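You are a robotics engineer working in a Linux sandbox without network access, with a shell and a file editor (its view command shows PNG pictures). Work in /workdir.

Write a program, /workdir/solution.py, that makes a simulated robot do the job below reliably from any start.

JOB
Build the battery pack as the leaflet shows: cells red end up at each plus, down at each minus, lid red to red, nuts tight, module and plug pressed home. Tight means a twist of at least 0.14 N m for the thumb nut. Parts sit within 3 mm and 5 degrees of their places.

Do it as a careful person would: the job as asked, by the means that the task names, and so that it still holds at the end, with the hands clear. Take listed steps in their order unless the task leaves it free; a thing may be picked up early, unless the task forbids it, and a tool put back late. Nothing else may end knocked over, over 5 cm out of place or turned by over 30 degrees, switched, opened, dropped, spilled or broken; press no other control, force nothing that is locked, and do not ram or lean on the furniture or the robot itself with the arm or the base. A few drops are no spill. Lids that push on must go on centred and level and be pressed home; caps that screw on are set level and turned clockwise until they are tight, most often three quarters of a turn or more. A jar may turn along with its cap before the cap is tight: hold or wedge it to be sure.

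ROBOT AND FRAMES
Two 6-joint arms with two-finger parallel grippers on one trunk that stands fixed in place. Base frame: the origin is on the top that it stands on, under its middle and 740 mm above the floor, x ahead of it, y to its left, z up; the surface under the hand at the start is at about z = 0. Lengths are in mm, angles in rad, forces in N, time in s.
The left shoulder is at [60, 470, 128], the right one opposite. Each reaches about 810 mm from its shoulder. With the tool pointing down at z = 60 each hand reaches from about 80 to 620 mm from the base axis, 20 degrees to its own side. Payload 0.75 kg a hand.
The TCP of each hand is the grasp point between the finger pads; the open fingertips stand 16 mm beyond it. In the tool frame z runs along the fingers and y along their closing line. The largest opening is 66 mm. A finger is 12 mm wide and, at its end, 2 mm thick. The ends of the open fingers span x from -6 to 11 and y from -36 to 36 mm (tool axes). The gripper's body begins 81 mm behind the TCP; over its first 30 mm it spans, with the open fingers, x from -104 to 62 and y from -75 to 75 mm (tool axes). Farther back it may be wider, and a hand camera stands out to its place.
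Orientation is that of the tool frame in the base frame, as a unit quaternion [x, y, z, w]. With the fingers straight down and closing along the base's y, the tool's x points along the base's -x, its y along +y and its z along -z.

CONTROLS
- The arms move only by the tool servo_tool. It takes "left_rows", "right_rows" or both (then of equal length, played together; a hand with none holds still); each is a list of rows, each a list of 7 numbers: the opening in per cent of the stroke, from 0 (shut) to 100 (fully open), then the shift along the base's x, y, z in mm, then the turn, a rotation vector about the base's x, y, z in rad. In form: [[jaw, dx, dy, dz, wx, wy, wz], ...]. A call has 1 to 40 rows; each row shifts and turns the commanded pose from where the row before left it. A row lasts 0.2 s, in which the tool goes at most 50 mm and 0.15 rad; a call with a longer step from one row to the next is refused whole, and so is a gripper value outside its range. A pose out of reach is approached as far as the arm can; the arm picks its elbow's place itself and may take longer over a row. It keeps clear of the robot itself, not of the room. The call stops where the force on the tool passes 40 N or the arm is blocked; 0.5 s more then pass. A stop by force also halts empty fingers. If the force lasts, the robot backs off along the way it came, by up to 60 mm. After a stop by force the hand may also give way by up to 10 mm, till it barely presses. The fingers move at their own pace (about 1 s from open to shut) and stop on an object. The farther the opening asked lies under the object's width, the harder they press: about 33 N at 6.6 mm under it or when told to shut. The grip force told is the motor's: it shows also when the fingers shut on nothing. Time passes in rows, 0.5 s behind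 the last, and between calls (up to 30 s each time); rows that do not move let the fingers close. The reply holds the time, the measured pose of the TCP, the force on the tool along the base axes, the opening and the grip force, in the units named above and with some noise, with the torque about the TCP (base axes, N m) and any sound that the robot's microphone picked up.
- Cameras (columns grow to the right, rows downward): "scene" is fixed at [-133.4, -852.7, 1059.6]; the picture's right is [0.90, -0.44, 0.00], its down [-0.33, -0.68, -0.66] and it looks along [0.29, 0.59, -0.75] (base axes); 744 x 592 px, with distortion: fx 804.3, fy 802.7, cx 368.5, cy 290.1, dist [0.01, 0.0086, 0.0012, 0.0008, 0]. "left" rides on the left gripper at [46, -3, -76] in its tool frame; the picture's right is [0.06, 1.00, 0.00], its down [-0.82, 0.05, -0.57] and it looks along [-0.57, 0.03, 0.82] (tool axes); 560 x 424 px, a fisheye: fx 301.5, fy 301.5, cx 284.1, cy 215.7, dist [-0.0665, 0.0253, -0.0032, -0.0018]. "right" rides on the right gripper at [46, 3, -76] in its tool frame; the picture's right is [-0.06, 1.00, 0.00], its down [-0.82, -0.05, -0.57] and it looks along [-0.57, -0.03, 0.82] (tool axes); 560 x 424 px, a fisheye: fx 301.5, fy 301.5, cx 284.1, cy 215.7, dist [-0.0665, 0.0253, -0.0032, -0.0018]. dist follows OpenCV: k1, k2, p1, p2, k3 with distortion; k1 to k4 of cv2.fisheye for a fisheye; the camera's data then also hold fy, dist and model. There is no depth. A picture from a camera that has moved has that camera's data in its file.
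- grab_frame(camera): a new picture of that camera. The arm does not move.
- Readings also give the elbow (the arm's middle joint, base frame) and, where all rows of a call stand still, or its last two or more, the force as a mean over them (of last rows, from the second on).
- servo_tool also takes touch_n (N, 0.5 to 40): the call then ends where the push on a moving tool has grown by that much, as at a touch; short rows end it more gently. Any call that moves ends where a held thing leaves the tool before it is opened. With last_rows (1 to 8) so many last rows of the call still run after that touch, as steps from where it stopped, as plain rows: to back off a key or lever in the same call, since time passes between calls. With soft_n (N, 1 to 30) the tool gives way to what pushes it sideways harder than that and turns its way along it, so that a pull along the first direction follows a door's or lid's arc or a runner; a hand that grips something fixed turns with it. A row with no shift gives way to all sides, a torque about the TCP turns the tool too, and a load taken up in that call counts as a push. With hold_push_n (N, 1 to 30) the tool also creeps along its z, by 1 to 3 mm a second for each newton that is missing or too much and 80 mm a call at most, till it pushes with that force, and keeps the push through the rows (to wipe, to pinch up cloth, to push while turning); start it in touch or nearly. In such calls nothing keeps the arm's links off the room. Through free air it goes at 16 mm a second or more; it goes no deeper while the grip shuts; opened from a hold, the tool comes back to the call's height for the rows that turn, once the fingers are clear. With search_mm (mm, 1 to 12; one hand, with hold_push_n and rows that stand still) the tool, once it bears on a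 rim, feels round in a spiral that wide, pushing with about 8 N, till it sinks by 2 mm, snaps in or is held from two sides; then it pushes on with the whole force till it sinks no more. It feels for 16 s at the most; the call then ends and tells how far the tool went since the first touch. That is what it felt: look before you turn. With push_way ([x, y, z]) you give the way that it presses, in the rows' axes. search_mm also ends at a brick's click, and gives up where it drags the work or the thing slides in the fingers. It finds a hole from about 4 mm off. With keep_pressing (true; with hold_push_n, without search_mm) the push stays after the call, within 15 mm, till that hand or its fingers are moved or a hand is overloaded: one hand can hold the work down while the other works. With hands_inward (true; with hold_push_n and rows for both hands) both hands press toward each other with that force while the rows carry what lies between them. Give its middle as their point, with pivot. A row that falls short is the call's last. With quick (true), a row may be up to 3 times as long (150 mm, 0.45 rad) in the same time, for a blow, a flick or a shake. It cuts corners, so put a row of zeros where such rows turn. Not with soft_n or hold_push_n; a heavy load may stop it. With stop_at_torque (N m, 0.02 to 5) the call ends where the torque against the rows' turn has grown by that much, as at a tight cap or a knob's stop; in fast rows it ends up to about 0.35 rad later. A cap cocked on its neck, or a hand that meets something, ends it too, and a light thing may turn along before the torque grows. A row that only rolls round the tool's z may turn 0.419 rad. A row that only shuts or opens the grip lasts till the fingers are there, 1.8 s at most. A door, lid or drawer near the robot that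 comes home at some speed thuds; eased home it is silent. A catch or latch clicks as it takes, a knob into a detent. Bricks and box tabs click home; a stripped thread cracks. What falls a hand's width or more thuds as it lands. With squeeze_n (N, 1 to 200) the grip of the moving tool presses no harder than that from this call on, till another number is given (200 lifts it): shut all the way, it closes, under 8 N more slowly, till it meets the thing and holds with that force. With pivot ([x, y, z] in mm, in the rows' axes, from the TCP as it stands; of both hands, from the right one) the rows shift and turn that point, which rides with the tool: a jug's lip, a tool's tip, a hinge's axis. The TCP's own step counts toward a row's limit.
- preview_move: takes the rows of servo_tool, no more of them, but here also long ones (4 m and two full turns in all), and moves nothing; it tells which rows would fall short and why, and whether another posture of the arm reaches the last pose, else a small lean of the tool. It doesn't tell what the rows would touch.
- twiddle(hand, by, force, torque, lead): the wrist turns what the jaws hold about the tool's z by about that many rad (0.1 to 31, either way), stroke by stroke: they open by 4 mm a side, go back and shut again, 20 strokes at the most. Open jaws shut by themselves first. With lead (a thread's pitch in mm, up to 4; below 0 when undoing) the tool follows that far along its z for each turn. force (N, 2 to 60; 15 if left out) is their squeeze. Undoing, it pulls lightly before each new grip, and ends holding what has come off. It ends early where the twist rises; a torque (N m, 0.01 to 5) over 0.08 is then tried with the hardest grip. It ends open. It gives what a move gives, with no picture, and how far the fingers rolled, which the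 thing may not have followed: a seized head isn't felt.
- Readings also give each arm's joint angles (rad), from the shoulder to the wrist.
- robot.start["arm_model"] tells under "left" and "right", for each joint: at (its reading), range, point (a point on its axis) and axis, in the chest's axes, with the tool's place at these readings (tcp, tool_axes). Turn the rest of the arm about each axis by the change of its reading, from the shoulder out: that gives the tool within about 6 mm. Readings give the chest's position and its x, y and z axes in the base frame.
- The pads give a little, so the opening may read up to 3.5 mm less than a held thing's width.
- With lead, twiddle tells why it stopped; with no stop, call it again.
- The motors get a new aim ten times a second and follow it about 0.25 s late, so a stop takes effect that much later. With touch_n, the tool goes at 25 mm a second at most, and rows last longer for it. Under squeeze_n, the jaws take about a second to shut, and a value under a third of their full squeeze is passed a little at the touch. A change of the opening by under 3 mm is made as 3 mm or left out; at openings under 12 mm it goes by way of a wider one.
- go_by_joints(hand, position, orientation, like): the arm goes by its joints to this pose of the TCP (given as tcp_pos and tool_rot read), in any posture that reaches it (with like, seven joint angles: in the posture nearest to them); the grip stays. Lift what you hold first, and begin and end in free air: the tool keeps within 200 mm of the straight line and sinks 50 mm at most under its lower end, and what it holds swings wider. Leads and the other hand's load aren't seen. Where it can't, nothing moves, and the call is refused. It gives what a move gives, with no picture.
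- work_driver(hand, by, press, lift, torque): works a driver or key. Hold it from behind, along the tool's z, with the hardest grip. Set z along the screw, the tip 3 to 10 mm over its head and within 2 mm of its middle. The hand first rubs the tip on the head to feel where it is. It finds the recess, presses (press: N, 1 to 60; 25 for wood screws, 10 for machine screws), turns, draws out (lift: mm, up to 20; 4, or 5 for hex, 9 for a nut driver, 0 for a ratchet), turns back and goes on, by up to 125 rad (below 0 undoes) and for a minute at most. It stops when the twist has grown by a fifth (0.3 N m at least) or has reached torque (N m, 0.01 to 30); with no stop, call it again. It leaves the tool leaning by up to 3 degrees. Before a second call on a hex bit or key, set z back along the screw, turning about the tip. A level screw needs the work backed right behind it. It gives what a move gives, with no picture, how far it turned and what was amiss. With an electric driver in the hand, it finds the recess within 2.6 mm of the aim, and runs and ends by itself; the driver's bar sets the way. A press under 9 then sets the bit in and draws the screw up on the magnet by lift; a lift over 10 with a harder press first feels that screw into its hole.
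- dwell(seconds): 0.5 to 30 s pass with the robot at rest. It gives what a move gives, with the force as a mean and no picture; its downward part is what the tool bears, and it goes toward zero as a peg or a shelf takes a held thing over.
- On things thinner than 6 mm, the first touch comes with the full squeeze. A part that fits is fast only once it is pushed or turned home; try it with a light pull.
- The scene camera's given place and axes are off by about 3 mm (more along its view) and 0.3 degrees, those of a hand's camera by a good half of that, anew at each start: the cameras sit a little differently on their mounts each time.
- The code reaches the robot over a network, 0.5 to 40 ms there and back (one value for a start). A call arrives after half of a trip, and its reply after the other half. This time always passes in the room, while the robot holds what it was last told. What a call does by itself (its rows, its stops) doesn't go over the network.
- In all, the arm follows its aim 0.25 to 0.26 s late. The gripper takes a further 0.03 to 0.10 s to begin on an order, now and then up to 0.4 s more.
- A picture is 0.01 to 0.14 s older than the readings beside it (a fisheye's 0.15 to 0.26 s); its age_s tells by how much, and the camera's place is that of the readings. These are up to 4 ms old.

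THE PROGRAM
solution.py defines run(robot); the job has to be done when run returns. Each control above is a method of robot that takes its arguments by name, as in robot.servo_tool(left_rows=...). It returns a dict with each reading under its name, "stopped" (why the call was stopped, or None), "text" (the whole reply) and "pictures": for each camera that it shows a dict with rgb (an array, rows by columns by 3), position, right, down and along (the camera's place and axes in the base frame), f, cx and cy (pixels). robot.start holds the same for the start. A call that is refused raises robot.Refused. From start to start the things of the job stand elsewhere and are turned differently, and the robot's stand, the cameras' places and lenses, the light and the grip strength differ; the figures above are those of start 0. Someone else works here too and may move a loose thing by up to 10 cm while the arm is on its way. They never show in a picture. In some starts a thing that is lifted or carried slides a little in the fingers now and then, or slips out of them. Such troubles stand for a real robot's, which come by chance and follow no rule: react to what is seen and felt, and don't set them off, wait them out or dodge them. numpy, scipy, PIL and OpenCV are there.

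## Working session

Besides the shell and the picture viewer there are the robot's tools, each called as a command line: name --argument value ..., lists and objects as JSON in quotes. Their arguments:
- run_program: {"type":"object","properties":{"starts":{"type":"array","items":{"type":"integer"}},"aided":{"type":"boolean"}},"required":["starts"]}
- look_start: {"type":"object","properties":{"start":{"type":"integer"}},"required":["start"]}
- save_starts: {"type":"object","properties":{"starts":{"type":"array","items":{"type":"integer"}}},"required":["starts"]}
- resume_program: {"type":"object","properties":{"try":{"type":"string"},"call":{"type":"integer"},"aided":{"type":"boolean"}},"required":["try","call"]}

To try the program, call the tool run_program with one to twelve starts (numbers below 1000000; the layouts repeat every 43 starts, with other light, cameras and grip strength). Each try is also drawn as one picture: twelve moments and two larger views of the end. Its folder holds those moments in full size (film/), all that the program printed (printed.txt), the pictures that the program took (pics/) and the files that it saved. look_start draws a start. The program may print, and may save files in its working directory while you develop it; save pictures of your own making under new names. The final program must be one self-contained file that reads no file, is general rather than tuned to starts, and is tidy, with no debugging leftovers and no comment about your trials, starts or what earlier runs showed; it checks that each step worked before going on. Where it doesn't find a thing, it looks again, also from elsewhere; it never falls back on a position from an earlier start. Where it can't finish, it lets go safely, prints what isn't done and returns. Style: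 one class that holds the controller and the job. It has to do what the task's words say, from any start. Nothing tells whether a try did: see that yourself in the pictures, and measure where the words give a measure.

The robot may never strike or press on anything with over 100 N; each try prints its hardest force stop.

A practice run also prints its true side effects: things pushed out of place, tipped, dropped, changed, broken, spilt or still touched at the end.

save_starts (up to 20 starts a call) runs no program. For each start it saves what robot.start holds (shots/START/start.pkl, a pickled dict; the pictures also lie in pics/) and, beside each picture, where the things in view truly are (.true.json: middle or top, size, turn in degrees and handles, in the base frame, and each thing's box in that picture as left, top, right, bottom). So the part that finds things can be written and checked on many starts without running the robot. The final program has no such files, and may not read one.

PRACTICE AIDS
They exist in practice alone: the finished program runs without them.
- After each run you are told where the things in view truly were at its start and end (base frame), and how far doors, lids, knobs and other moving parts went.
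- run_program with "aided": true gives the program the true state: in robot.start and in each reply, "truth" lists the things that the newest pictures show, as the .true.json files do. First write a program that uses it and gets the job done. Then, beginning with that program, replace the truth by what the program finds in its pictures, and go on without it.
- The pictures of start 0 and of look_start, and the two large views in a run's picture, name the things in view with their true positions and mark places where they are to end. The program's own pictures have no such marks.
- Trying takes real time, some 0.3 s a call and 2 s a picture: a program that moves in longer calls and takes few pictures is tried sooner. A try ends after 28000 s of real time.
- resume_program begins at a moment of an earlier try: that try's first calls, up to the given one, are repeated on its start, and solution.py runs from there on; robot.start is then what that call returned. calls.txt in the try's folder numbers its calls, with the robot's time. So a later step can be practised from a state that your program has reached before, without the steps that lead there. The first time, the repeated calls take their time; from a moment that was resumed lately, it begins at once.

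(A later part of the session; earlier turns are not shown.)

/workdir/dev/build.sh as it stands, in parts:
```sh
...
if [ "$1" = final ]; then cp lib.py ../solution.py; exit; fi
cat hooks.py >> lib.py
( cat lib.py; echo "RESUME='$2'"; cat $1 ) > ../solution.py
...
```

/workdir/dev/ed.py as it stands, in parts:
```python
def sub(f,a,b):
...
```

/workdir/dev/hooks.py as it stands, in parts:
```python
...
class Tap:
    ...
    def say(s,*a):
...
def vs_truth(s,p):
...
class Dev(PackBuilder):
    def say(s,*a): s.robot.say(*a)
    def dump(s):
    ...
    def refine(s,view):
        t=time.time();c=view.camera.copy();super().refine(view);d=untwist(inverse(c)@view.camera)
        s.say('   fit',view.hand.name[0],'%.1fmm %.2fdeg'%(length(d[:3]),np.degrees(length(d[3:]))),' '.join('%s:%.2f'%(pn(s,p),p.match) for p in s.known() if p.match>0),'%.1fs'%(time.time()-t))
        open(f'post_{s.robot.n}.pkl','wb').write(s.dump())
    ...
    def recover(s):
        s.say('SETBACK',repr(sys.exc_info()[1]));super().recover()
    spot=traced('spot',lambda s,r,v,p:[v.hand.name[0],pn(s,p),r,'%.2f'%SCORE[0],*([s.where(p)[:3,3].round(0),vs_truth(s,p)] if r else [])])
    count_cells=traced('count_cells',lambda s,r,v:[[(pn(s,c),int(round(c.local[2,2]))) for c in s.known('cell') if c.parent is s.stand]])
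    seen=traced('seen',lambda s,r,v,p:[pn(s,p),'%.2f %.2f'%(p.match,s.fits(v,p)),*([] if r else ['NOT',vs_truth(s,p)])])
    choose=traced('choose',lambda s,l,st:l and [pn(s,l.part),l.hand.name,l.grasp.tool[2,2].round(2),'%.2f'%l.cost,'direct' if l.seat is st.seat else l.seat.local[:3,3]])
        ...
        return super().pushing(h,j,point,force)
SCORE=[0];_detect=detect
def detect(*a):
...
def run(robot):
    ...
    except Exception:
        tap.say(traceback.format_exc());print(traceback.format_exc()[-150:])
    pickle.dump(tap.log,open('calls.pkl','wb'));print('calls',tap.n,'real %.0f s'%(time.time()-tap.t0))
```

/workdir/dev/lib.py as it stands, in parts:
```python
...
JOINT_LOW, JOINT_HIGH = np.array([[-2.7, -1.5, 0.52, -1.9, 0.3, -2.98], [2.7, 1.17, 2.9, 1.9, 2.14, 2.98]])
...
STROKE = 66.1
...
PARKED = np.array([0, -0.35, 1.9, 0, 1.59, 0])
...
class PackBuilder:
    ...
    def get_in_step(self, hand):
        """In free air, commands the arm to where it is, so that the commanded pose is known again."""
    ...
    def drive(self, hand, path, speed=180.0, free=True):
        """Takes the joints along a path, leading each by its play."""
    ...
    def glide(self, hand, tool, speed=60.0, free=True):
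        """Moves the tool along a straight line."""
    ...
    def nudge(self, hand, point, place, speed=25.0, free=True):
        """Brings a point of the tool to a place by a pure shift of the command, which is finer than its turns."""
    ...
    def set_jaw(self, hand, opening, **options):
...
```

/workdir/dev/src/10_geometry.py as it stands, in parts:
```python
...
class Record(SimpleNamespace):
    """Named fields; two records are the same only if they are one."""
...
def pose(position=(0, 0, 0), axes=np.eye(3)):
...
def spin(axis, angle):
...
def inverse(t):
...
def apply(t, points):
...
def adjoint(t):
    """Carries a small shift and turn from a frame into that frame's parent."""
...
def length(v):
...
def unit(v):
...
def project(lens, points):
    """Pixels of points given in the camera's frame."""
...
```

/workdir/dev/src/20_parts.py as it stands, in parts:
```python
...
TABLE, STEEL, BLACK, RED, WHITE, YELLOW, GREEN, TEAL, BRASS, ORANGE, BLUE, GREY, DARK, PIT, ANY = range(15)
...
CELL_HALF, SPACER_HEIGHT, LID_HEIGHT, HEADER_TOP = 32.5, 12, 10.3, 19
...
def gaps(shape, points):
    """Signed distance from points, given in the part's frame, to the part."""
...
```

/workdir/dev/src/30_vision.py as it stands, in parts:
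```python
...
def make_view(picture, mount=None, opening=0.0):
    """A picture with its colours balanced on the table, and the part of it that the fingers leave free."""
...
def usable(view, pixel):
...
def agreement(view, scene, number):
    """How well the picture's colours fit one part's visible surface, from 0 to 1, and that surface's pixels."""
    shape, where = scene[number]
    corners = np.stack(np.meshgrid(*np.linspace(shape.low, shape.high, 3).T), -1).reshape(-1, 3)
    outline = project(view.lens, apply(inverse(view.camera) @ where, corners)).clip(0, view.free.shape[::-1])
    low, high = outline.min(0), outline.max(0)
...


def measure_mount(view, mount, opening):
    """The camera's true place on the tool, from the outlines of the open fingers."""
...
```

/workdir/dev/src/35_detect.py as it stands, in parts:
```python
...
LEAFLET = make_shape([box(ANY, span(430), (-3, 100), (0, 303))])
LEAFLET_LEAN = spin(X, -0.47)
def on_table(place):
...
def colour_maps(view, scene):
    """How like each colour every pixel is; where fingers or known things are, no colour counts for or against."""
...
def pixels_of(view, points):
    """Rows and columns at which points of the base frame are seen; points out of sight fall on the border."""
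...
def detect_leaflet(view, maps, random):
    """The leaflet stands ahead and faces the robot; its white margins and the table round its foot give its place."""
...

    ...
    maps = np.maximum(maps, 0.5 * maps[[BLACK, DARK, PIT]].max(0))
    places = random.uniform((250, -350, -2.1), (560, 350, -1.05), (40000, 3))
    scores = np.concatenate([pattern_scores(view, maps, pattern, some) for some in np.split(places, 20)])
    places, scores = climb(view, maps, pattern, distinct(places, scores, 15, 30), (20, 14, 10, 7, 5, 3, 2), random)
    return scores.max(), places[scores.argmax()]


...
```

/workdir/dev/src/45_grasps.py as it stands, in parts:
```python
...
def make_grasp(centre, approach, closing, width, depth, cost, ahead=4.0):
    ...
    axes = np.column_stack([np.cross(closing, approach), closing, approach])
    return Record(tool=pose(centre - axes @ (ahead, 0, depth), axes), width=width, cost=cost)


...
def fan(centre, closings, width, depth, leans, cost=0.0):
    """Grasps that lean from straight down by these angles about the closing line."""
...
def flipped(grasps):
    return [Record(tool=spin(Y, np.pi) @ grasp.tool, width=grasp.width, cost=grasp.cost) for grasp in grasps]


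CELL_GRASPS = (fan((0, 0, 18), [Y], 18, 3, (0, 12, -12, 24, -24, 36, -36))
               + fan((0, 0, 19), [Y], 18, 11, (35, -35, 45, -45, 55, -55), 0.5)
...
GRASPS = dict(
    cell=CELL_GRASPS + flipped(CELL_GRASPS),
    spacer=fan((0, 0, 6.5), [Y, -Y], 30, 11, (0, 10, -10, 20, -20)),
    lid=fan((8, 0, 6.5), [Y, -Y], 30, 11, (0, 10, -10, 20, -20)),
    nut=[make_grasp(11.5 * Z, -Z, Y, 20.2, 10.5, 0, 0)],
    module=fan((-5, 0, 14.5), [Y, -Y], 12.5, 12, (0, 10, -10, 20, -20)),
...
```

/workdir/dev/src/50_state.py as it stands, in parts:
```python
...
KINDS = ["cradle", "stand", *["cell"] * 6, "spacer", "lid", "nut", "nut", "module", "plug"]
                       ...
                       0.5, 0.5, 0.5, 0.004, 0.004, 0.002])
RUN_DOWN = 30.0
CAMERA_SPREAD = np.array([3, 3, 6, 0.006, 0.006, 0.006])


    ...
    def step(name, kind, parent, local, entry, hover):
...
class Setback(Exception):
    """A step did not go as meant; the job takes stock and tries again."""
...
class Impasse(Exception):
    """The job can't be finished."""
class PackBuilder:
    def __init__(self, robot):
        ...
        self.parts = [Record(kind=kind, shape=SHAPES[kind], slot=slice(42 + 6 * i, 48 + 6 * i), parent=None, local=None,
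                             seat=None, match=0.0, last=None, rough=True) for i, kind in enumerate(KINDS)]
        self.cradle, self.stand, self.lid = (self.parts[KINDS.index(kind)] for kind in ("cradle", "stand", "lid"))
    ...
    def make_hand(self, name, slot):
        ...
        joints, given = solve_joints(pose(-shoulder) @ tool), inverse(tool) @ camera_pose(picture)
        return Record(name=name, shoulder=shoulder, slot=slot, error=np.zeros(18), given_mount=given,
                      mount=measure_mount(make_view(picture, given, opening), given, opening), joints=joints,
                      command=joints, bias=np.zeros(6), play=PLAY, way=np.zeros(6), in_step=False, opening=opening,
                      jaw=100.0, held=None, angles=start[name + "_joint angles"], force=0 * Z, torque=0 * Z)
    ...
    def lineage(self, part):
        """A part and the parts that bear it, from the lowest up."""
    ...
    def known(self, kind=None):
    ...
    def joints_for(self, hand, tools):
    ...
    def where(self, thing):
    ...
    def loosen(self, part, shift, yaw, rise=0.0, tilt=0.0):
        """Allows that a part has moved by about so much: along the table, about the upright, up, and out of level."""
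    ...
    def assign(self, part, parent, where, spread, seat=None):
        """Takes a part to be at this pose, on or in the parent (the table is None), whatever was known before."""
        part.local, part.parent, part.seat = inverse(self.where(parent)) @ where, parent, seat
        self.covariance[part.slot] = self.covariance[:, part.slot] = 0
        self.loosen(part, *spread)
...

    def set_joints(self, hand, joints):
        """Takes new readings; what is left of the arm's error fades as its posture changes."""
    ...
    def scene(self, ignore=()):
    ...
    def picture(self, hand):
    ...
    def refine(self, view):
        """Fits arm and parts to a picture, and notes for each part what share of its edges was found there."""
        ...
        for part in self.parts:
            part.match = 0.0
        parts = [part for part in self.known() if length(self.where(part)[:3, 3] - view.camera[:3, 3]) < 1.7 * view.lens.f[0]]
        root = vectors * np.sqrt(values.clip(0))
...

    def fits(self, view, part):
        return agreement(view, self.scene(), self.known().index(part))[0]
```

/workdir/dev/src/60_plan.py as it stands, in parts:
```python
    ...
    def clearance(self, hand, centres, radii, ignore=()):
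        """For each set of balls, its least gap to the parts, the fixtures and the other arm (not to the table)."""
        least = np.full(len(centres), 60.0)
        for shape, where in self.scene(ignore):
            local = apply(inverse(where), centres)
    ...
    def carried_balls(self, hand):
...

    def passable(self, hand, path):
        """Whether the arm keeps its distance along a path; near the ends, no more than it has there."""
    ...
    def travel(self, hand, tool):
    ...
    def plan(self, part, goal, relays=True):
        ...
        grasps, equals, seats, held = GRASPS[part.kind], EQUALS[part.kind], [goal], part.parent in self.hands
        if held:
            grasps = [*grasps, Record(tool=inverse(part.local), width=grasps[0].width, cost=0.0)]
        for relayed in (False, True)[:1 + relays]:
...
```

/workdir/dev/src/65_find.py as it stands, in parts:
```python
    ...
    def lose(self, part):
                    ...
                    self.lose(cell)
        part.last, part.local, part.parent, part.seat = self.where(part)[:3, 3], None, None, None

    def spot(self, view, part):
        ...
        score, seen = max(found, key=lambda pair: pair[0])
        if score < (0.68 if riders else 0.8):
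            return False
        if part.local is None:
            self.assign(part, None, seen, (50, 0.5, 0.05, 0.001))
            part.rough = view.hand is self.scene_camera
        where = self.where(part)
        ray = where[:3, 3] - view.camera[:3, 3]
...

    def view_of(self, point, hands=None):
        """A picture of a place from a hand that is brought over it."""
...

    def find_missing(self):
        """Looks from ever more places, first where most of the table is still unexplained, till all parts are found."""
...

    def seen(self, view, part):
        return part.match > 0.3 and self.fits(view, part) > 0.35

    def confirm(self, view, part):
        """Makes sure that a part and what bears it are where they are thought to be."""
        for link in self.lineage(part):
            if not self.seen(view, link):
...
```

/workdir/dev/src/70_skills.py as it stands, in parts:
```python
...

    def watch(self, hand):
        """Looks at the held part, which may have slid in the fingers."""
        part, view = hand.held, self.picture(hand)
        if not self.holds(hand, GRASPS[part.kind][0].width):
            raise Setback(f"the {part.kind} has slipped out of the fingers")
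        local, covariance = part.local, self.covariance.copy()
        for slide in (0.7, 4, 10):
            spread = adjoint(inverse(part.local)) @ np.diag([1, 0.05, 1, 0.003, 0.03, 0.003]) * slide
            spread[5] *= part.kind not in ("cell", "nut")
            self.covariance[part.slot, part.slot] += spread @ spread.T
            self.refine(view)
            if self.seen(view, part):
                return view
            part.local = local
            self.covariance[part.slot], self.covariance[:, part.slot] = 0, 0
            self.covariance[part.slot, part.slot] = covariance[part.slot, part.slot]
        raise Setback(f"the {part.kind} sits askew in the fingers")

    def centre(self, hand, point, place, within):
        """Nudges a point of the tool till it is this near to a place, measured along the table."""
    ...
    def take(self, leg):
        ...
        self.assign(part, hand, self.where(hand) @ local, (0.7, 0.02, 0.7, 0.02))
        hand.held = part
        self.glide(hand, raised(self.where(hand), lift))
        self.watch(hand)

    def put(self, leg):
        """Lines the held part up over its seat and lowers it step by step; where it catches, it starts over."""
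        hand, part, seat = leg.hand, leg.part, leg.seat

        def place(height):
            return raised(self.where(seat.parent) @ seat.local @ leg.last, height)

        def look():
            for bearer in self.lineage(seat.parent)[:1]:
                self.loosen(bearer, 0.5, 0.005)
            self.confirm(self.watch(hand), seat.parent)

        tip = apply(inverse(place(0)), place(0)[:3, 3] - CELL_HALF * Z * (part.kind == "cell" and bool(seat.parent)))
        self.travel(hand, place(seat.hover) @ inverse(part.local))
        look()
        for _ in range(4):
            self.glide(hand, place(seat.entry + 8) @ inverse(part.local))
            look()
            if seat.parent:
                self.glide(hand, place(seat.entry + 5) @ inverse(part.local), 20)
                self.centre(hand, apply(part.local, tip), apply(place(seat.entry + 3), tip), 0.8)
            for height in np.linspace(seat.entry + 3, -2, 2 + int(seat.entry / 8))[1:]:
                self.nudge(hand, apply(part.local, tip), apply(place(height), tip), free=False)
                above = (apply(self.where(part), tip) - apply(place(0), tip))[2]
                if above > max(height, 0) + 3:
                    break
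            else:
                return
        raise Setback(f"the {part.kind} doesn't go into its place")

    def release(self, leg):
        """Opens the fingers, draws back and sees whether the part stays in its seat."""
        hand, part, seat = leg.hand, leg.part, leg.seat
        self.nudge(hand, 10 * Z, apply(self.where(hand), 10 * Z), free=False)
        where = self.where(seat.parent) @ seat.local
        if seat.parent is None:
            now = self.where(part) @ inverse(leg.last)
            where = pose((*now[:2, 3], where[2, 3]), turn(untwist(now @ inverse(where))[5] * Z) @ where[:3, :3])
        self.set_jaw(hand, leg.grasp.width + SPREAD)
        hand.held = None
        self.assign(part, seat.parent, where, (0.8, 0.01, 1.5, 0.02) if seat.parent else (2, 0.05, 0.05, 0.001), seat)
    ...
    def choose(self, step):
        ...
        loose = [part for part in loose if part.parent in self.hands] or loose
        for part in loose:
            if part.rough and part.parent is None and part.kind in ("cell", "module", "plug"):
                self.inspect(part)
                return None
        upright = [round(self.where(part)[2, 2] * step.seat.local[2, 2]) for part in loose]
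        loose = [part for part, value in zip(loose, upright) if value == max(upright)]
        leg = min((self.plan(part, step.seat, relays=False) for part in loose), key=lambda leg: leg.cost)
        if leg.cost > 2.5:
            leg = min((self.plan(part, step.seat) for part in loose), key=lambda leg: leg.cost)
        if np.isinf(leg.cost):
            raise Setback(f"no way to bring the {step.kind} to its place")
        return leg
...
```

```bash
cd /workdir/dev; python - <<'E'
from ed import sub
f='src/35_detect.py'
sub(f,'''    return scores.max(), places[scores.argmax()]
''','''    scores *= abs(places[:, 2] + np.pi / 2) < 0.45
    return scores.max(), places[scores.argmax()]


def without_arms(view, other):
    """Fills in what the dark arms hide in a fixed camera's picture from another one."""
    dark = [cv2.blur(colour_maps(some, [])[[BLACK, DARK, PIT]].max(0), (9, 9)) for some in (view, other)]
    view.rgb, view.maps = np.where((dark[0] > dark[1] + 0.3)[..., None], other.rgb, view.rgb), None
    return view
''')
sub(f,"(250, -350, -2.1), (560, 350, -1.05)","(250, -350, -1.95), (560, 350, -1.2)")
f='src/45_grasps.py'
sub(f,'''    return Record(tool=pose(centre - axes @ (ahead, 0, depth), axes), width=width, cost=cost)''','''    return Record(tool=pose(centre - axes @ (ahead, 0, depth), axes), width=width, cost=cost,
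                  unsteady=(centre[0] / 35) ** 2)''')
sub(f,"Record(tool=spin(Y, np.pi) @ grasp.tool, width=grasp.width, cost=grasp.cost)","Record(**{**vars(grasp), \"tool\": spin(Y, np.pi) @ grasp.tool})")
sub(f,'''    spacer=fan((0, 0, 6.5), [Y, -Y], 30, 11, (0, 10, -10, 20, -20)),
    lid=fan((8, 0, 6.5), [Y, -Y], 30, 11, (0, 10, -10, 20, -20)),
''','''    spacer=bar_grasps([Y]), lid=bar_grasps([Y, -Y]),
''')
sub(f,'''CELL_GRASPS = ''','''def bar_grasps(closings):
    return [grasp for x in (0, 22, -22, 44, -44, 66, -66)
            for grasp in fan((x, 0, 6.5), closings, 30, 11, (0, 15, -15, 30, -30), (x / 90) ** 2)]


CELL_GRASPS = ''')
f='src/50_state.py'
sub(f,"seat=None, match=0.0, last=None, rough=True)","seat=None, match=None, hint=None, ghost=[], rough=True)")
sub(f,"seat=None, match=None, hint=None, ghost=[], rough=True) for i, kind in enumerate(KINDS)]","seat=None, match=None, hint=None, ghost=[], rough=True)\n                      for i, kind in enumerate(KINDS)]")
sub(f,'''        return Record(name=name, shoulder=shoulder, slot=slot, error=np.zeros(18), given_mount=given,
                      mount=measure_mount(make_view(picture, given, opening), given, opening), joints=joints,
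''','''        view = make_view(picture, given, opening)
        return Record(name=name, shoulder=shoulder, slot=slot, error=np.zeros(18), given_mount=given,
                      mount=measure_mount(view, given, opening), sight=Record(lens=view.lens, free=view.free), joints=joints,
''')
sub(f,"            part.match = 0.0\n","            part.match = None\n")
sub(f,"< 1.7 * view.lens.f[0]]","< 2.3 * view.lens.f[0]]")
sub(f,'''
    def fits(self, view, part):
        return agreement(view, self.scene(), self.known().index(part))[0]
''','''
    def seen(self, view, part):
        """Whether a fitted picture shows a part where it is thought to be; None if too little of it is in sight."""
        fit, area = agreement(view, self.scene(), self.known().index(part))
        return None if part.match is None or area < 200 else part.match > 0.25 and fit > 0.33
''')
sub(f,"        part.local, part.parent, part.seat = inverse(self.where(parent)) @ where, parent, seat\n","        part.local, part.parent, part.seat, part.ghost = inverse(self.where(parent)) @ where, parent, seat, []\n")
f='src/60_plan.py'
sub(f,"in self.scene(ignore):","in self.scene(ignore) + [thing for part in self.parts if part not in ignore for thing in part.ghost]:")
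sub(f,'''    def passable(self''','''    def room(self, hand, tools):
        """The gap that hand and load have at each of these poses; none at all if the pose is out of reach."""
        joints, balls = self.joints_for(hand, tools), self.carried_balls(hand)
        gap = self.clearance(None, np.array([apply(tool, balls[:, :3]) for tool in tools]), balls[:, 3], [hand.held])
        return np.where(((joints > JOINT_LOW) & (joints < JOINT_HIGH)).all(1), gap, -np.inf)

    def passable(self''')
sub(f,"width=grasps[0].width, cost=0.0)]","width=grasps[0].width, cost=0.0,\n                                      unsteady=(inverse(part.local)[0, 3] / 35) ** 2 * (part.shape.radius > 60))]")
sub(f,'''            if held:
                costs[..., 0]''','''            costs[..., 1] += [grasp.unsteady for grasp in grasps]
            if held:
                costs[..., 0]''')
f='src/65_find.py'
sub(f,'''        part.last, part.local, part.parent, part.seat = self.where(part)[:3, 3], None, None, None
''','''        if part.parent not in self.hands:
            part.ghost = [(other.shape, self.where(other)) for other in self.known() if part in self.lineage(other)]
        part.hint, part.local, part.parent, part.seat = self.where(part)[:3, 3], None, None, None
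''')
sub(f,'''        if score < (0.68 if riders else 0.8):
            return False
''','''        if score < (0.68 if riders else 0.8):
            part.hint = seen[:3, 3] if score > 0.6 else part.hint
            return False
''')
sub(f,"            part.rough = view.hand is self.scene_camera\n","            part.rough = True\n")
a=open(f).read();i=a.index('    def view_of');j=a.index('    def find_missing')
a=a[:i]+'''    def view_of(self, points, hands=None):
        """A picture from a hand that is brought where it sees these points best."""
        tools = np.array([pose(points.mean(0)) @ spin(Z, yaw) @ spin(Y, np.pi + lean) @ pose(-distance * Z)
                          for yaw in np.arange(16) * np.pi / 8 for lean in (0, 0.35, -0.35, 0.7) for distance in (150, 200)])
        options = []
        for hand in hands or self.hands:
            shown = usable(hand.sight, project(hand.sight.lens, np.array([apply(inverse(tool @ hand.mount), points)
                                                                          for tool in tools])))
            costs = (length(self.joints_for(hand, tools) - hand.joints) / 3 + 8 * (1 + tools[:, 2, 2]) - 6 * shown.mean(1)
                     + 5 * bool(hand.held) + self.random.random(len(tools)) / 2)
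            good = self.room(hand, tools) > 35
            options += [(cost, hand, tool) for cost, tool in zip(costs[good], tools[good])]
        for _, hand, tool in sorted(options, key=lambda option: option[0])[:6]:
            try:
                if not hand.held and hand.jaw < 100:
                    self.set_jaw(hand, STROKE)
                self.travel(hand, tool)
                return self.picture(hand)
            except NoWay:
                continue
        return None

    def outline(self, part):
        return apply(self.where(part), corners_of(part.shape))

    def find_missing(self):
        """Looks from ever more places, first where most of the table is still unexplained, till all parts are found."""
        grid = np.moveaxis(np.mgrid[-60:580:15, -540:541:15, 5:6], 0, -1)[:, :, 0]
        unseen = np.zeros(grid.shape[:2])

        def near(point, reach):
            return np.exp(-(length(grid - point * (X + Y)) / reach) ** 2)

        for attempt in range(24):
            missing = [part for part in self.parts if part.local is None]
            if not missing:
                return
            if attempt % 12 == 0:
                unseen = (near(250 * X, 450) + 0.2) * (gaps_to(self.fixtures, grid) > 5)
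                view = self.overview()
            else:
                worth = unseen * (1 + sum(30 * near(part.hint, 90) for part in missing if part.hint is not None))
                target = grid.reshape(-1, 3)[cv2.GaussianBlur(worth, (0, 0), 2).argmax()]
                unseen *= 1 - 0.9 * near(target, 90)
                view = self.view_of(target + 60 * np.array([X, -X, Y, -Y, 0 * X]))
                if view is None:
                    continue
                self.refine(view)
            self.discover(view)
            bare = cv2.erode(colour_maps(view, self.scene())[TABLE] * view.free, np.ones((5, 5)))
            unseen *= 1 - 0.95 * bare[pixels_of(view, grid)] * (length(grid - view.camera[:3, 3]) < 2.3 * view.lens.f[0])
        raise Impasse("can't find the " + ", ".join(part.kind for part in self.parts if part.local is None))

    def take_stock(self):
        """Clears the view, finds the leaflet and the parts, and calibrates each arm on the large part nearest to it."""
        for hand in self.hands:
            self.get_in_step(hand)
            self.drive(hand, [np.r_[hand.joints[0], PARKED[1:5], hand.joints[5]], PARKED])
        view = without_arms(self.overview(), make_view(self.robot.start["pictures"]["scene"]))
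        score, place = detect_leaflet(view, colour_maps(view, self.fixtures), self.random)
        if score > 0.6:
            self.fixtures.append((LEAFLET, on_table(place) @ LEAFLET_LEAN))
        self.discover(view)
        for hand in self.hands:
            large = [part for part in self.known() if part.shape.radius > 60]
            for part in sorted(large, key=lambda part: length(self.where(part)[:3, 3] - hand.shoulder - 200 * X)):
                view = self.view_of(self.outline(part), [hand])
                if view and self.spot(view, part):
                    self.refine(view)
                    self.discover(view)
                    part.rough = False
                    break

    def inspect(self, part):
        """Finds a part anew, in a near picture that shows all of it."""
        view = self.view_of(self.outline(part))
        if view:
            self.lose(part)
            self.refine(view)
            self.discover(view)
        part.rough = False

    def confirm(self, view, part):
        """Makes sure that a part and what bears it are where they are thought to be."""
        for link in self.lineage(part):
            if self.seen(view, link) is False:
                self.lose(link)
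                self.discover(view)
                raise Setback(f"the {link.kind} is not where it was")
'''
open(f,'w').write(a)
sub('src/50_state.py',"else part.match > 0.25 and fit > 0.33","else bool(part.match > 0.25 and fit > 0.33)")
open('src/20_parts.py','a').write('''

def gaps_to(scene, points):
    return np.min([gaps(shape, apply(inverse(where), points)) for shape, where in scene], axis=0)


def corners_of(shape):
    """The corners of a part's box, and the points half way between them."""
    return np.stack(np.meshgrid(*np.linspace(shape.low, shape.high, 3).T), -1).reshape(-1, 3)
''')
sub('src/30_vision.py','''    corners = np.stack(np.meshgrid(*np.linspace(shape.low, shape.high, 3).T), -1).reshape(-1, 3)
    outline = project(view.lens, apply(inverse(view.camera) @ where, corners))''','''    outline = project(view.lens, apply(inverse(view.camera) @ where, corners_of(shape)))''')
f='src/70_skills.py'
a=open(f).read();i=a.index('    def watch');j=a.index('    def centre')
a=a[:i]+'''    def watch(self, hand):
        """Looks at the held part, which may have slid in the fingers."""
        part, view = hand.held, self.picture(hand)
        if not self.holds(hand, GRASPS[part.kind][0].width):
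            raise Setback(f"the {part.kind} has slipped out of the fingers")
        before = self.snapshot()
        for slide in (0.15, 1.5, 5, 12):
            self.restore(before)
            spread = adjoint(inverse(part.local)) @ np.diag([1, 0.05, 1, 0.002, 0.025, 0.002]) * slide
            spread[5] *= part.kind not in ("cell", "nut")
            self.covariance[part.slot, part.slot] += spread @ spread.T
            self.refine(view)
            if self.seen(view, part) and part.match > hand.match * (0.85 if slide < 1 else 0.7 if slide < 10 else 0):
                hand.match = part.match
                return view
        self.restore(before)
        raise Setback(f"the {part.kind} sits askew in the fingers")

'''+a[j:]
i=a.index('    def put(');j=a.index('    def release')
a=a[:i]+'''    def put(self, leg):
        """Lines the held part up over its seat and lowers it; where it catches, it is tried again a little aside."""
        hand, part, seat = leg.hand, leg.part, leg.seat

        def place(height, aside=0 * X):
            return pose(aside + height * Z) @ self.where(seat.parent) @ seat.local @ leg.last

        def look():
            for bearer in self.lineage(seat.parent)[:1]:
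                self.loosen(bearer, 0.5, 0.005)
            self.confirm(self.watch(hand), seat.parent)

        sides = (30, -30) if seat.parent and part.shape.radius > 60 else (0,)
        hovers = np.array([place(seat.hover) @ pose(side * Y) @ inverse(part.local) for side in sides])
        self.travel(hand, hovers[self.room(hand, hovers).argmax()])
        look()
        tip = apply(inverse(place(0)), place(0)[:3, 3] - CELL_HALF * Z * (part.kind == "cell" and bool(seat.parent)))
        for ahead, across in ASIDE:
            self.glide(hand, place(seat.entry + 9) @ inverse(part.local))
            look()
            way = unit(np.cross(self.where(hand)[:3, 1], Z))
            aside = ahead * way + across * np.cross(Z, way)
            if seat.parent:
                self.glide(hand, place(seat.entry + 5, aside) @ inverse(part.local), 20)
                self.centre(hand, apply(part.local, tip), apply(place(seat.entry + 3, aside), tip), 0.8)
            heights = np.linspace(seat.entry + 3, -2, 2 + int(seat.entry / 8))[1:]
            if all(self.lower(hand, apply(part.local, tip), apply(place(height, aside * (i == 0)), tip), height)
                   for i, height in enumerate(heights)):
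                look()
                if abs(apply(self.where(part), corners_of(part.shape)) - apply(place(0), corners_of(part.shape)))[:, 2].max() < 3.5:
                    return
        raise Setback(f"the {part.kind} doesn't go into its place")

    def lower(self, hand, point, place, height):
        """Lowers a point of the tool to a place at this height over the seat, with a second, harder push if need be."""
        for _ in range(2):
            self.nudge(hand, point, place, free=False)
            if (apply(self.where(hand), point) - place)[2] < 3 - min(height, 0):
                return True
        return False

'''+a[j:]
a=a.replace("        hand.held = part\n","        hand.held, hand.match = part, 0.5\n")
a=a.replace('''        for part in loose:
            if part.rough and part.parent is None and part.kind in ("cell", "module", "plug"):
                self.inspect(part)
                return None
        upright = [round(self.where(part)[2, 2] * step.seat.local[2, 2]) for part in loose]
        loose = [part for part, value in zip(loose, upright) if value == max(upright)]
''','''        upright = [round(self.where(part)[2, 2] * step.seat.local[2, 2]) for part in loose]
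        loose = [part for part, value in zip(loose, upright) if value == max(upright)]
        for part in (self.cradle, *[self.lineage(part)[0] for part in loose]):
            if part.rough and part.parent is None:
                self.inspect(part)
                return None
''')
open(f,'w').write(a)
f='src/50_state.py'
sub(f,'''    def set_joints(self''','''    def snapshot(self):
        return self.covariance.copy(), [(thing, dict(vars(thing))) for thing in (*self.hands, *self.parts, self.scene_camera)]

    def restore(self, snapshot):
        self.covariance = snapshot[0].copy()
        for thing, fields in snapshot[1]:
            vars(thing).update(fields)

    def set_joints(self''')
sub(f,'RUN_DOWN = 30.0\n','RUN_DOWN = 30.0\nASIDE = [(0, 0), (1.3, 0), (-1.3, 0), (0, 1.3), (0, -1.3), (2.6, 0), (-2.6, 0)]\n')
f='hooks.py'
sub(f,"for p in s.known() if p.match>0)","for p in s.known() if p.match)")
sub(f,"'%.2f %.2f'%(p.match,s.fits(v,p)),*([] if r else ['NOT',vs_truth(s,p)])]","'%.2f %.2f %d'%(p.match or 0,*agreement(v,s.scene(),s.known().index(p))),*([] if r else ['NOT' if r is False else 'hidden',vs_truth(s,p)])]")
sub(f,"        s.say('SETBACK',repr(sys.exc_info()[1]));super().recover()\n","""        e=str(sys.exc_info()[1]);s.say('SETBACK',e);SB.append(e)
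        if len(SB)>3 and len(set(SB[-4:]))==1: raise Impasse('repeated: '+e)
        super().recover()
""")
sub(f,"SCORE=[0];","SB=[];real_print=print\ndef print(*a,**k):\n    if a[0]!='Setback:': real_print(*a,**k)\nSCORE=[0];")
sub(f,"print(traceback.format_exc()[-150:])","print(traceback.format_exc()[-70:])")
sub(f,"print('calls',tap.n,'real %.0f s'%(time.time()-tap.t0))","print(len(SB),'setbacks; real %.0f s'%(time.time()-tap.t0))")
E
./build.sh y1.py && timeout 200 python fake.py 0; grep -v "spot\|count" /tmp/fake/log.txt | cut -c1-200 | tail -12
```

```text
local is None))
solution.Impasse: can't find the cradle, cell, spacer

0 setbacks; real 36 s
    experiment(b)
    ~~~~~~~~~~^^^
  File "/workdir/solution.py", line 1825, in experiment
    b.build()
    ~~~~~~~^^
  File "/workdir/solution.py", line 1715, in build
    self.find_missing()
    ~~~~~~~~~~~~~~~~~^^
  File "/workdir/solution.py", line 1424, in find_missing
    raise Impasse("can't find the " + ", ".join(part.kind for part in self.parts if part.local is None))
solution.Impasse: can't find the cradle, cell, spacer
```

```bash
cd /workdir/dev; wc -l src/*; cat build.sh; cat y1.py; cat hooks.py
```

```text
  107 src/10_geometry.py
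  117 src/20_parts.py
  256 src/30_vision.py
  180 src/35_detect.py
   89 src/40_arm.py
   54 src/45_grasps.py
  248 src/50_state.py
  108 src/55_motion.py
  147 src/60_plan.py
  155 src/65_find.py
  265 src/70_skills.py
 1726 total
#!/bin/bash
# build.sh experiment.py [resume-file]
cd /workdir/dev
cat src/*.py > lib.py
if [ "$1" = final ]; then cp lib.py ../solution.py; exit; fi
cat hooks.py >> lib.py
( cat lib.py; echo "RESUME='$2'"; cat $1 ) > ../solution.py
python -m py_compile ../solution.py
def experiment(b):
    if RESUME: b.take_stock=lambda:None
    b.build()


# ================= development hooks
import pickle, time, sys, os, traceback
np.set_printoptions(precision=2, suppress=True, linewidth=200)
TRUE_KIND={'cell cradle':'cradle','teal cell':'cell','yellow cell spacer':'spacer','contact lid':'lid','thumb nut':'nut','blue protection module':'module','orange link plug':'plug','cell stand':'stand'}
class Tap:
    def __init__(s,robot): s.r=robot; s.start=robot.start; s.Refused=robot.Refused; s.n=0; s.log=[]; s.truth=robot.start.get('truth'); s.f=open('log.txt','w'); s.t0=time.time()
    def say(s,*a):
        print(s.n,*a,file=s.f,flush=True)
    def __getattr__(s,name):
        def f(**k):
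            r=getattr(s.r,name)(**k); s.n+=1; s.last=r
            if r.get('truth'): s.truth=r['truth']
            s.log.append((s.n,name,k,{a:b for a,b in r.items() if a!='pictures'}))
            if r.get('stopped') or 'sound' in r.get('text','') or name not in('servo_tool','grab_frame'):
                s.say('!',name,[l for l in r['text'].split('\n') if not l.startswith(('left_','right_','chest','clock'))],r.get('stopped'))
            return r
        return f
def true_pose(t):
    k=TRUE_KIND[t['name']];R=turn([0,0,np.radians(t['yaw'])])@turn([np.radians(t['tilt']),0,0]);c=np.array(t['centre'],float)
    if k=='cell': c[2]=np.mean(t['foot_top_z']);return pose(c,R)
    if k=='plug': return pose(c-R[:,2]*16,R)
    return pose([c[0],c[1],t['foot_top_z'][0]],R)
def traced(name,show):
    def f(s,*a,**k):
        r=getattr(PackBuilder,name)(s,*a,**k);t=show(s,r,*a)
        if t is not None: s.say(' ',name,*t)
        return r
    return f
def pn(s,p): return '%s%d'%(p.kind[:2],s.parts.index(p))
def vs_truth(s,p):
    c=apply(s.where(p),p.shape.middle);t=[np.array(t['centre'])-c for t in s.robot.truth or [] if TRUE_KIND.get(t['name'])==p.kind]
    return min(t,key=length).round(0) if t else None
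def state(s,h): return ['F',h.force.round(0),'w',h.opening]
def nudged(s,r,h,point,place,*a): return [(apply(s.where(h),point)-place).round(1),*state(s,h)]
class Dev(PackBuilder):
    def say(s,*a): s.robot.say(*a)
    def dump(s):
        return pickle.dumps(({k:v for k,v in s.__dict__.items() if k!='robot'},s.robot.n))
    def keep(s,tag):
        open(f'ck_{s.robot.n}.pkl','wb').write(s.dump());s.say('== checkpoint',tag)
    def picture(s,hand):
        v=super().picture(hand);open(f'pre_{s.robot.n}.pkl','wb').write(s.dump());return v
    def refine(s,view):
        t=time.time();c=view.camera.copy();super().refine(view);d=untwist(inverse(c)@view.camera)
        s.say('   fit',view.hand.name[0],'%.1fmm %.2fdeg'%(length(d[:3]),np.degrees(length(d[3:]))),' '.join('%s:%.2f'%(pn(s,p),p.match) for p in s.known() if p.match),'%.1fs'%(time.time()-t))
        open(f'post_{s.robot.n}.pkl','wb').write(s.dump())
    def advance(s,step):
        s.keep(step.name);super().advance(step)
    def recover(s):
        e=str(sys.exc_info()[1]);s.say('SETBACK',e);SB.append(e)
        if len(SB)>3 and len(set(SB[-4:]))==1: raise Impasse('repeated: '+e)
        super().recover()
    spot=traced('spot',lambda s,r,v,p:[v.hand.name[0],pn(s,p),r,'%.2f'%SCORE[0],*([s.where(p)[:3,3].round(0),vs_truth(s,p)] if r else [])])
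    count_cells=traced('count_cells',lambda s,r,v:[[(pn(s,c),int(round(c.local[2,2]))) for c in s.known('cell') if c.parent is s.stand]])
    seen=traced('seen',lambda s,r,v,p:[pn(s,p),'%.2f %.2f %d'%(p.match or 0,*agreement(v,s.scene(),s.known().index(p))),*([] if r else ['NOT' if r is False else 'hidden',vs_truth(s,p)])])
    choose=traced('choose',lambda s,l,st:l and [pn(s,l.part),l.hand.name,l.grasp.tool[2,2].round(2),'%.2f'%l.cost,'direct' if l.seat is st.seat else l.seat.local[:3,3]])
    nudge=traced('nudge',nudged)
    set_jaw=traced('set_jaw',lambda s,r,h,o:state(s,h) if o==0 else None)
    release=traced('release',lambda s,r,l:[pn(s,l.part),untwist(inverse(l.seat.local)@l.part.local)*[1,1,1,57,57,57]])
    roll=traced('roll',lambda s,r,h,j,a,*x:['%.2f T %.2f'%(a,r),*state(s,h),[(t['centre'][2],t['yaw']) for t in s.robot.truth or [] if 'nut' in t['name'] and t['centre'][2]>50]])
    press=traced('press',lambda s,r,p:[p.local[:3,3]])
    def pushing(s,h,j,point,force):
        if force>7 or force==0: s.say('   push',force,apply(s.where(h),point),*state(s,h))
        return super().pushing(h,j,point,force)
SB=[];real_print=print
def print(*a,**k):
    if a[0]!='Setback:': real_print(*a,**k)
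SCORE=[0];_detect=detect
def detect(*a):
    r=_detect(*a);SCORE[0]=r[0];return r
class Loader(pickle.Unpickler):
    def find_class(s,m,n): return Record if n=='Record' else super().find_class(m,n)
def load(f): return Loader(open(f,'rb')).load()
def revive(f):
    b=Dev.__new__(Dev);d,n=load(f);b.__dict__.update(d)
    for p in b.parts: p.shape=SHAPES[p.kind]
    for h in b.hands:
        pass
    return b,n
def run(robot):
    import __main__
    sys.modules.setdefault(Record.__module__,__main__)
    if not hasattr(sys.modules[Record.__module__],'Record'): sys.modules[Record.__module__].Record=Record
    tap=Tap(robot)
    try:
        if RESUME:
            b,tap.n=revive(RESUME);b.robot=tap;tap.last=robot.start
            if type(robot).__name__=='Fake': robot.T={h.name:pose(h.shoulder)@chain(h.joints)[-1] for h in b.hands}
        else: b=Dev(tap)
        experiment(b)
    except Exception:
        tap.say(traceback.format_exc());print(traceback.format_exc()[-70:])
    pickle.dump(tap.log,open('calls.pkl','wb'));print(len(SB),'setbacks; real %.0f s'%(time.time()-tap.t0))
```

```bash
cd /workdir/dev; cat src/10_geometry* src/20_parts*
```

```text
"""Builds the battery pack with two soft arms and their hand cameras.

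The parts are found by colour and then followed by their edges. One Kalman filter holds the places of all parts and
the errors of both arms, so every picture also calibrates the arm that took it. Lengths are in mm, angles in rad.
"""
from functools import reduce
from types import SimpleNamespace

import cv2
import numpy as np
from scipy.linalg import block_diag
from scipy.spatial.transform import Rotation

X, Y, Z = np.eye(3)


class Record(SimpleNamespace):
    """Named fields; two records are the same only if they are one."""
    __eq__, __ne__, __hash__ = object.__eq__, object.__ne__, object.__hash__


# ---------------------------------------------------------------- poses and lenses

def turn(vector):
    return cv2.Rodrigues(np.asarray(vector, float))[0]


def pose(position=(0, 0, 0), axes=np.eye(3)):
    result = np.eye(4)
    result[:3, :3], result[:3, 3] = axes, position
    return result


def spin(axis, angle):
    return pose(axes=turn(axis * angle))


def inverse(t):
    return pose(-t[:3, :3].T @ t[:3, 3], t[:3, :3].T)


def apply(t, points):
    return np.asarray(points, float) @ t[:3, :3].T + t[:3, 3]


def raised(t, height):
    result = t.copy()
    result[..., 2, 3] += height
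    return result


def twist(v):
    return pose(v[:3], turn(v[3:]))


def untwist(t):
    return np.r_[t[:3, 3], Rotation.from_matrix(t[:3, :3]).as_rotvec()]


def adjoint(t):
    """Carries a small shift and turn from a frame into that frame's parent."""
    axes = t[:3, :3]
    return np.block([[axes, np.cross(t[:3, 3], axes.T).T], [np.zeros((3, 3)), axes]])


def length(v):
    return np.linalg.norm(v, axis=-1)


def unit(v):
    return v / np.maximum(length(v), 1e-12)[..., None]


def lens_of(picture):
    """Every lens is taken as a fisheye; for an ordinary one, the series of the tangent gives the coefficients."""
    k = picture.get("dist", [0] * 5)
    if len(k) != 4:
        k = (1 / 3 + k[0], 2 / 15 + k[0] + k[1], 17 / 315, 62 / 2835)
    return Record(f=np.array([picture["f"], picture.get("fy", picture["f"])]),
                  centre=np.array([picture["cx"], picture["cy"]]), k=np.asarray(k, float))


def camera_pose(picture):
    axes = np.column_stack([picture[name] for name in ("right", "down", "along")])
    return pose(picture["position"], Rotation.from_matrix(axes).as_matrix())


def fisheye_gain(lens, angle):
    s = np.minimum(angle * angle, 1.96)
    return 1 + s * (lens.k[0] + s * (lens.k[1] + s * (lens.k[2] + s * lens.k[3])))


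def project(lens, points):
    """Pixels of points given in the camera's frame."""
    radius = np.maximum(np.hypot(points[..., 0], points[..., 1]), 1e-9)
    angle = np.arctan2(radius, points[..., 2])
    return points[..., :2] * (angle * fisheye_gain(lens, angle) / radius)[..., None] * lens.f + lens.centre


def rays(lens, pixels):
    """Unit rays through pixels, in the camera's frame."""
    flat = (np.asarray(pixels, float) - lens.centre) / lens.f
    angle = radius = np.maximum(length(flat), 1e-9)
    for _ in range(5):
        angle = radius / fisheye_gain(lens, angle)
    return np.concatenate([flat * (np.sin(angle) / radius)[..., None], np.cos(angle)[..., None]], -1)


# ---------------------------------------------------------------- the parts

TABLE, STEEL, BLACK, RED, WHITE, YELLOW, GREEN, TEAL, BRASS, ORANGE, BLUE, GREY, DARK, PIT, ANY = range(15)
SOCKETS = (np.arange(6) - 2.5) * 22.15
STUDS = (-79.1, 79.1)
STAND_HOLES = [(x, y) for x in (-38, 0, 38) for y in (-20, 20)]
PLATE_TOP, BLOCK_TOP, STAND_TOP, POST_TOP, STUD_TOP = 5.1, 23.1, 20, 62.7, 91
CELL_HALF, SPACER_HEIGHT, LID_HEIGHT, HEADER_TOP = 32.5, 12, 10.3, 19
MODULE_X, PLUG_X, CELL_IN_CRADLE, CELL_IN_STAND = -22, 35.6, 43, 37.7


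def box(colour, x, y, z):
    return [0, colour, *[(a + b) / 2 for a, b in (x, y, z)], *[abs(b - a) / 2 for a, b in (x, y, z)]]


def disc(colour, x, y, radius, z):
    return [1, colour, x, y, (z[0] + z[1]) / 2, radius, radius, abs(z[1] - z[0]) / 2]


def span(width, middle=0.0):
    return middle - width / 2, middle + width / 2


def paint(z, layer=1):
    return z + 0.02 * (layer - 1), z + 0.02 * layer


def make_shape(solids, step=1.25):
    """A part made of boxes and upright cylinders, with points along all its edges."""
    def along(half):
        count = max(1, int(2 * half / step))
        return (2 * np.arange(count) + 1) / count - 1

    solids, rows = np.array(solids, float), []
    for i, (is_round, colour, *_, hx, hy, hz) in enumerate(solids):
        levels, heights = (1,) if hz < 0.1 else (1, -1), along(hz) if hz > 1 else ()
        if is_round:
            rows += [(i, 0, np.cos(a), np.sin(a), z, -np.sin(a), np.cos(a), 0)
                     for z in levels for a in np.pi * along(np.pi * hx)]
            rows += [(i, side, 0, 0, z, 0, 0, 1) for side in (1, -1) for z in heights]
        elif colour != ANY:
            for side in (1, -1):
                rows += [(i, 0, t, side, z, 1, 0, 0) for z in levels for t in along(hx)]
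                rows += [(i, 0, side, t, z, 0, 1, 0) for z in levels for t in along(hy)]
                rows += [(i, 0, side, y, t, 0, 0, 1) for y in (1, -1) for t in heights]
    rows, centre, half = np.reshape(rows, (-1, 8)), solids[:, 2:5], solids[:, 5:8]
    low, high = (centre - half).min(0), (centre + half).max(0)
    return Record(round=solids[:, 0] > 0, colour=solids[:, 1].astype(int), centre=centre, half=half, step=step,
                  own=rows[:, 0].astype(int), side=rows[:, 1], at=rows[:, 2:5], tangent=rows[:, 5:8],
                  low=low, high=high, middle=(low + high) / 2, radius=length(high - low) / 2)


def cradle_solids():
    solids = [box(STEEL, span(196), span(72), (0, PLATE_TOP)),
              box(BLACK, span(137.3), span(30.4), (PLATE_TOP, BLOCK_TOP)),
              box(RED, span(9.5, -93.35), span(60.8), paint(PLATE_TOP))]
    for i, x in enumerate(SOCKETS):
        solids += [disc(PIT, x, 0, 10.4, paint(BLOCK_TOP)),
                   box(DARK if i % 2 else RED, span(16.3, x), span(16.2, -25.2), paint(PLATE_TOP)),
                   box(WHITE, span(11, x), span(2.7, -25.2), paint(PLATE_TOP, 2))]
        if i % 2 == 0:
            solids += [box(WHITE, span(2.7, x), span(11, -25.2), paint(PLATE_TOP, 2))]
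    for x in STUDS:
        solids += [disc(STEEL, x, 0, 5.1, (PLATE_TOP, POST_TOP)), disc(STEEL, x, 0, 2.4, (POST_TOP, STUD_TOP))]
    return solids


def lid_solids():
    solids = [box(WHITE, span(174), span(30), (0, LID_HEIGHT)), box(GREEN, span(134.1), span(27.6), paint(LID_HEIGHT))]
    solids += [box(RED, (-87.02, -68.1), (7.4 * side, 15.02 * side), (0, LID_HEIGHT + 0.02)) for side in (1, -1)]
    solids += [disc(DARK, x, 0, 3.6, paint(LID_HEIGHT)) for x in STUDS]
    for x, y, long, wide in ((MODULE_X, 8.5, 36.4, 9.4), (MODULE_X, -8.5, 24.5, 9.2), (PLUG_X, 0, 17.8, 11.7)):
        solids += [box(BLACK, span(long, x), span(wide, y), (LID_HEIGHT + 0.02, HEADER_TOP)),
                   box(PIT, span(long - 3, x), span(wide - 3, y), paint(HEADER_TOP))]
    return solids


SHAPES = {kind: make_shape(solids) for kind, solids in dict(
    cradle=cradle_solids(),
    stand=[box(GREY, span(116), span(80), (0, STAND_TOP))]
    + [disc(DARK, x, y, 9.9, paint(STAND_TOP)) for x, y in STAND_HOLES],
    cell=[disc(TEAL, 0, 0, 9, span(2 * CELL_HALF)), disc(RED, 0, 0, 9.03, (25.2, 30.8)),
          disc(RED, 0, 0, 8, paint(CELL_HALF)), disc(STEEL, 0, 0, 3.4, paint(CELL_HALF, 2)),
          disc(STEEL, 0, 0, 6.9, (-CELL_HALF - 0.25, -CELL_HALF))],
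    spacer=[box(YELLOW, span(174), span(30), (0, SPACER_HEIGHT))]
    + [disc(ANY, x, 0, 10.2, paint(SPACER_HEIGHT)) for x in SOCKETS]
    + [disc(ANY, x, 0, 3.6, paint(SPACER_HEIGHT)) for x in STUDS],
    lid=lid_solids(),
    nut=[disc(BRASS, 0, 0, 10.1, (6.9, 16)), disc(BRASS, 0, 0, 6.7, (0, 6.9)), disc(PIT, 0, 0, 2.7, paint(16))],
    module=[box(BLUE, span(46), span(26), (8.1, 9.3)), box(STEEL, span(29.4, -5), span(12.5), (9.3, 18.2)),
            box(BLACK, span(7.2, 16.2), span(5.1), (9.3, 10.5)), box(BLACK, span(32.4), span(4.5, 8.5), (0, 8.1)),
            box(BLACK, span(20.5), span(4.5, -8.5), (0, 8.1))],
    plug=[box(ORANGE, span(18.6), span(11.4), (8.1, 22.5)), box(ORANGE, span(14), span(7.1), (0, 8.1)),
          box(ANY, span(12), span(3), (22.5, 32))]).items()}


def gaps(shape, points):
    """Signed distance from points, given in the part's frame, to the part."""
    nearest = np.full(points.shape[:-1], np.inf)
    for is_round, centre, half in zip(shape.round, shape.centre, shape.half):
        if half[2] > 0.2:
            out = abs(points - centre) - half
            if is_round:
                out[..., 0], out[..., 1] = length(points[..., :2] - centre[:2]) - half[0], -np.inf
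            nearest = np.minimum(nearest, length(np.maximum(out, 0)) + np.minimum(out.max(-1), 0))
    return nearest



def gaps_to(scene, points):
    return np.min([gaps(shape, apply(inverse(where), points)) for shape, where in scene], axis=0)


def corners_of(shape):
    """The corners of a part's box, and the points half way between them."""
    return np.stack(np.meshgrid(*np.linspace(shape.low, shape.high, 3).T), -1).reshape(-1, 3)
```

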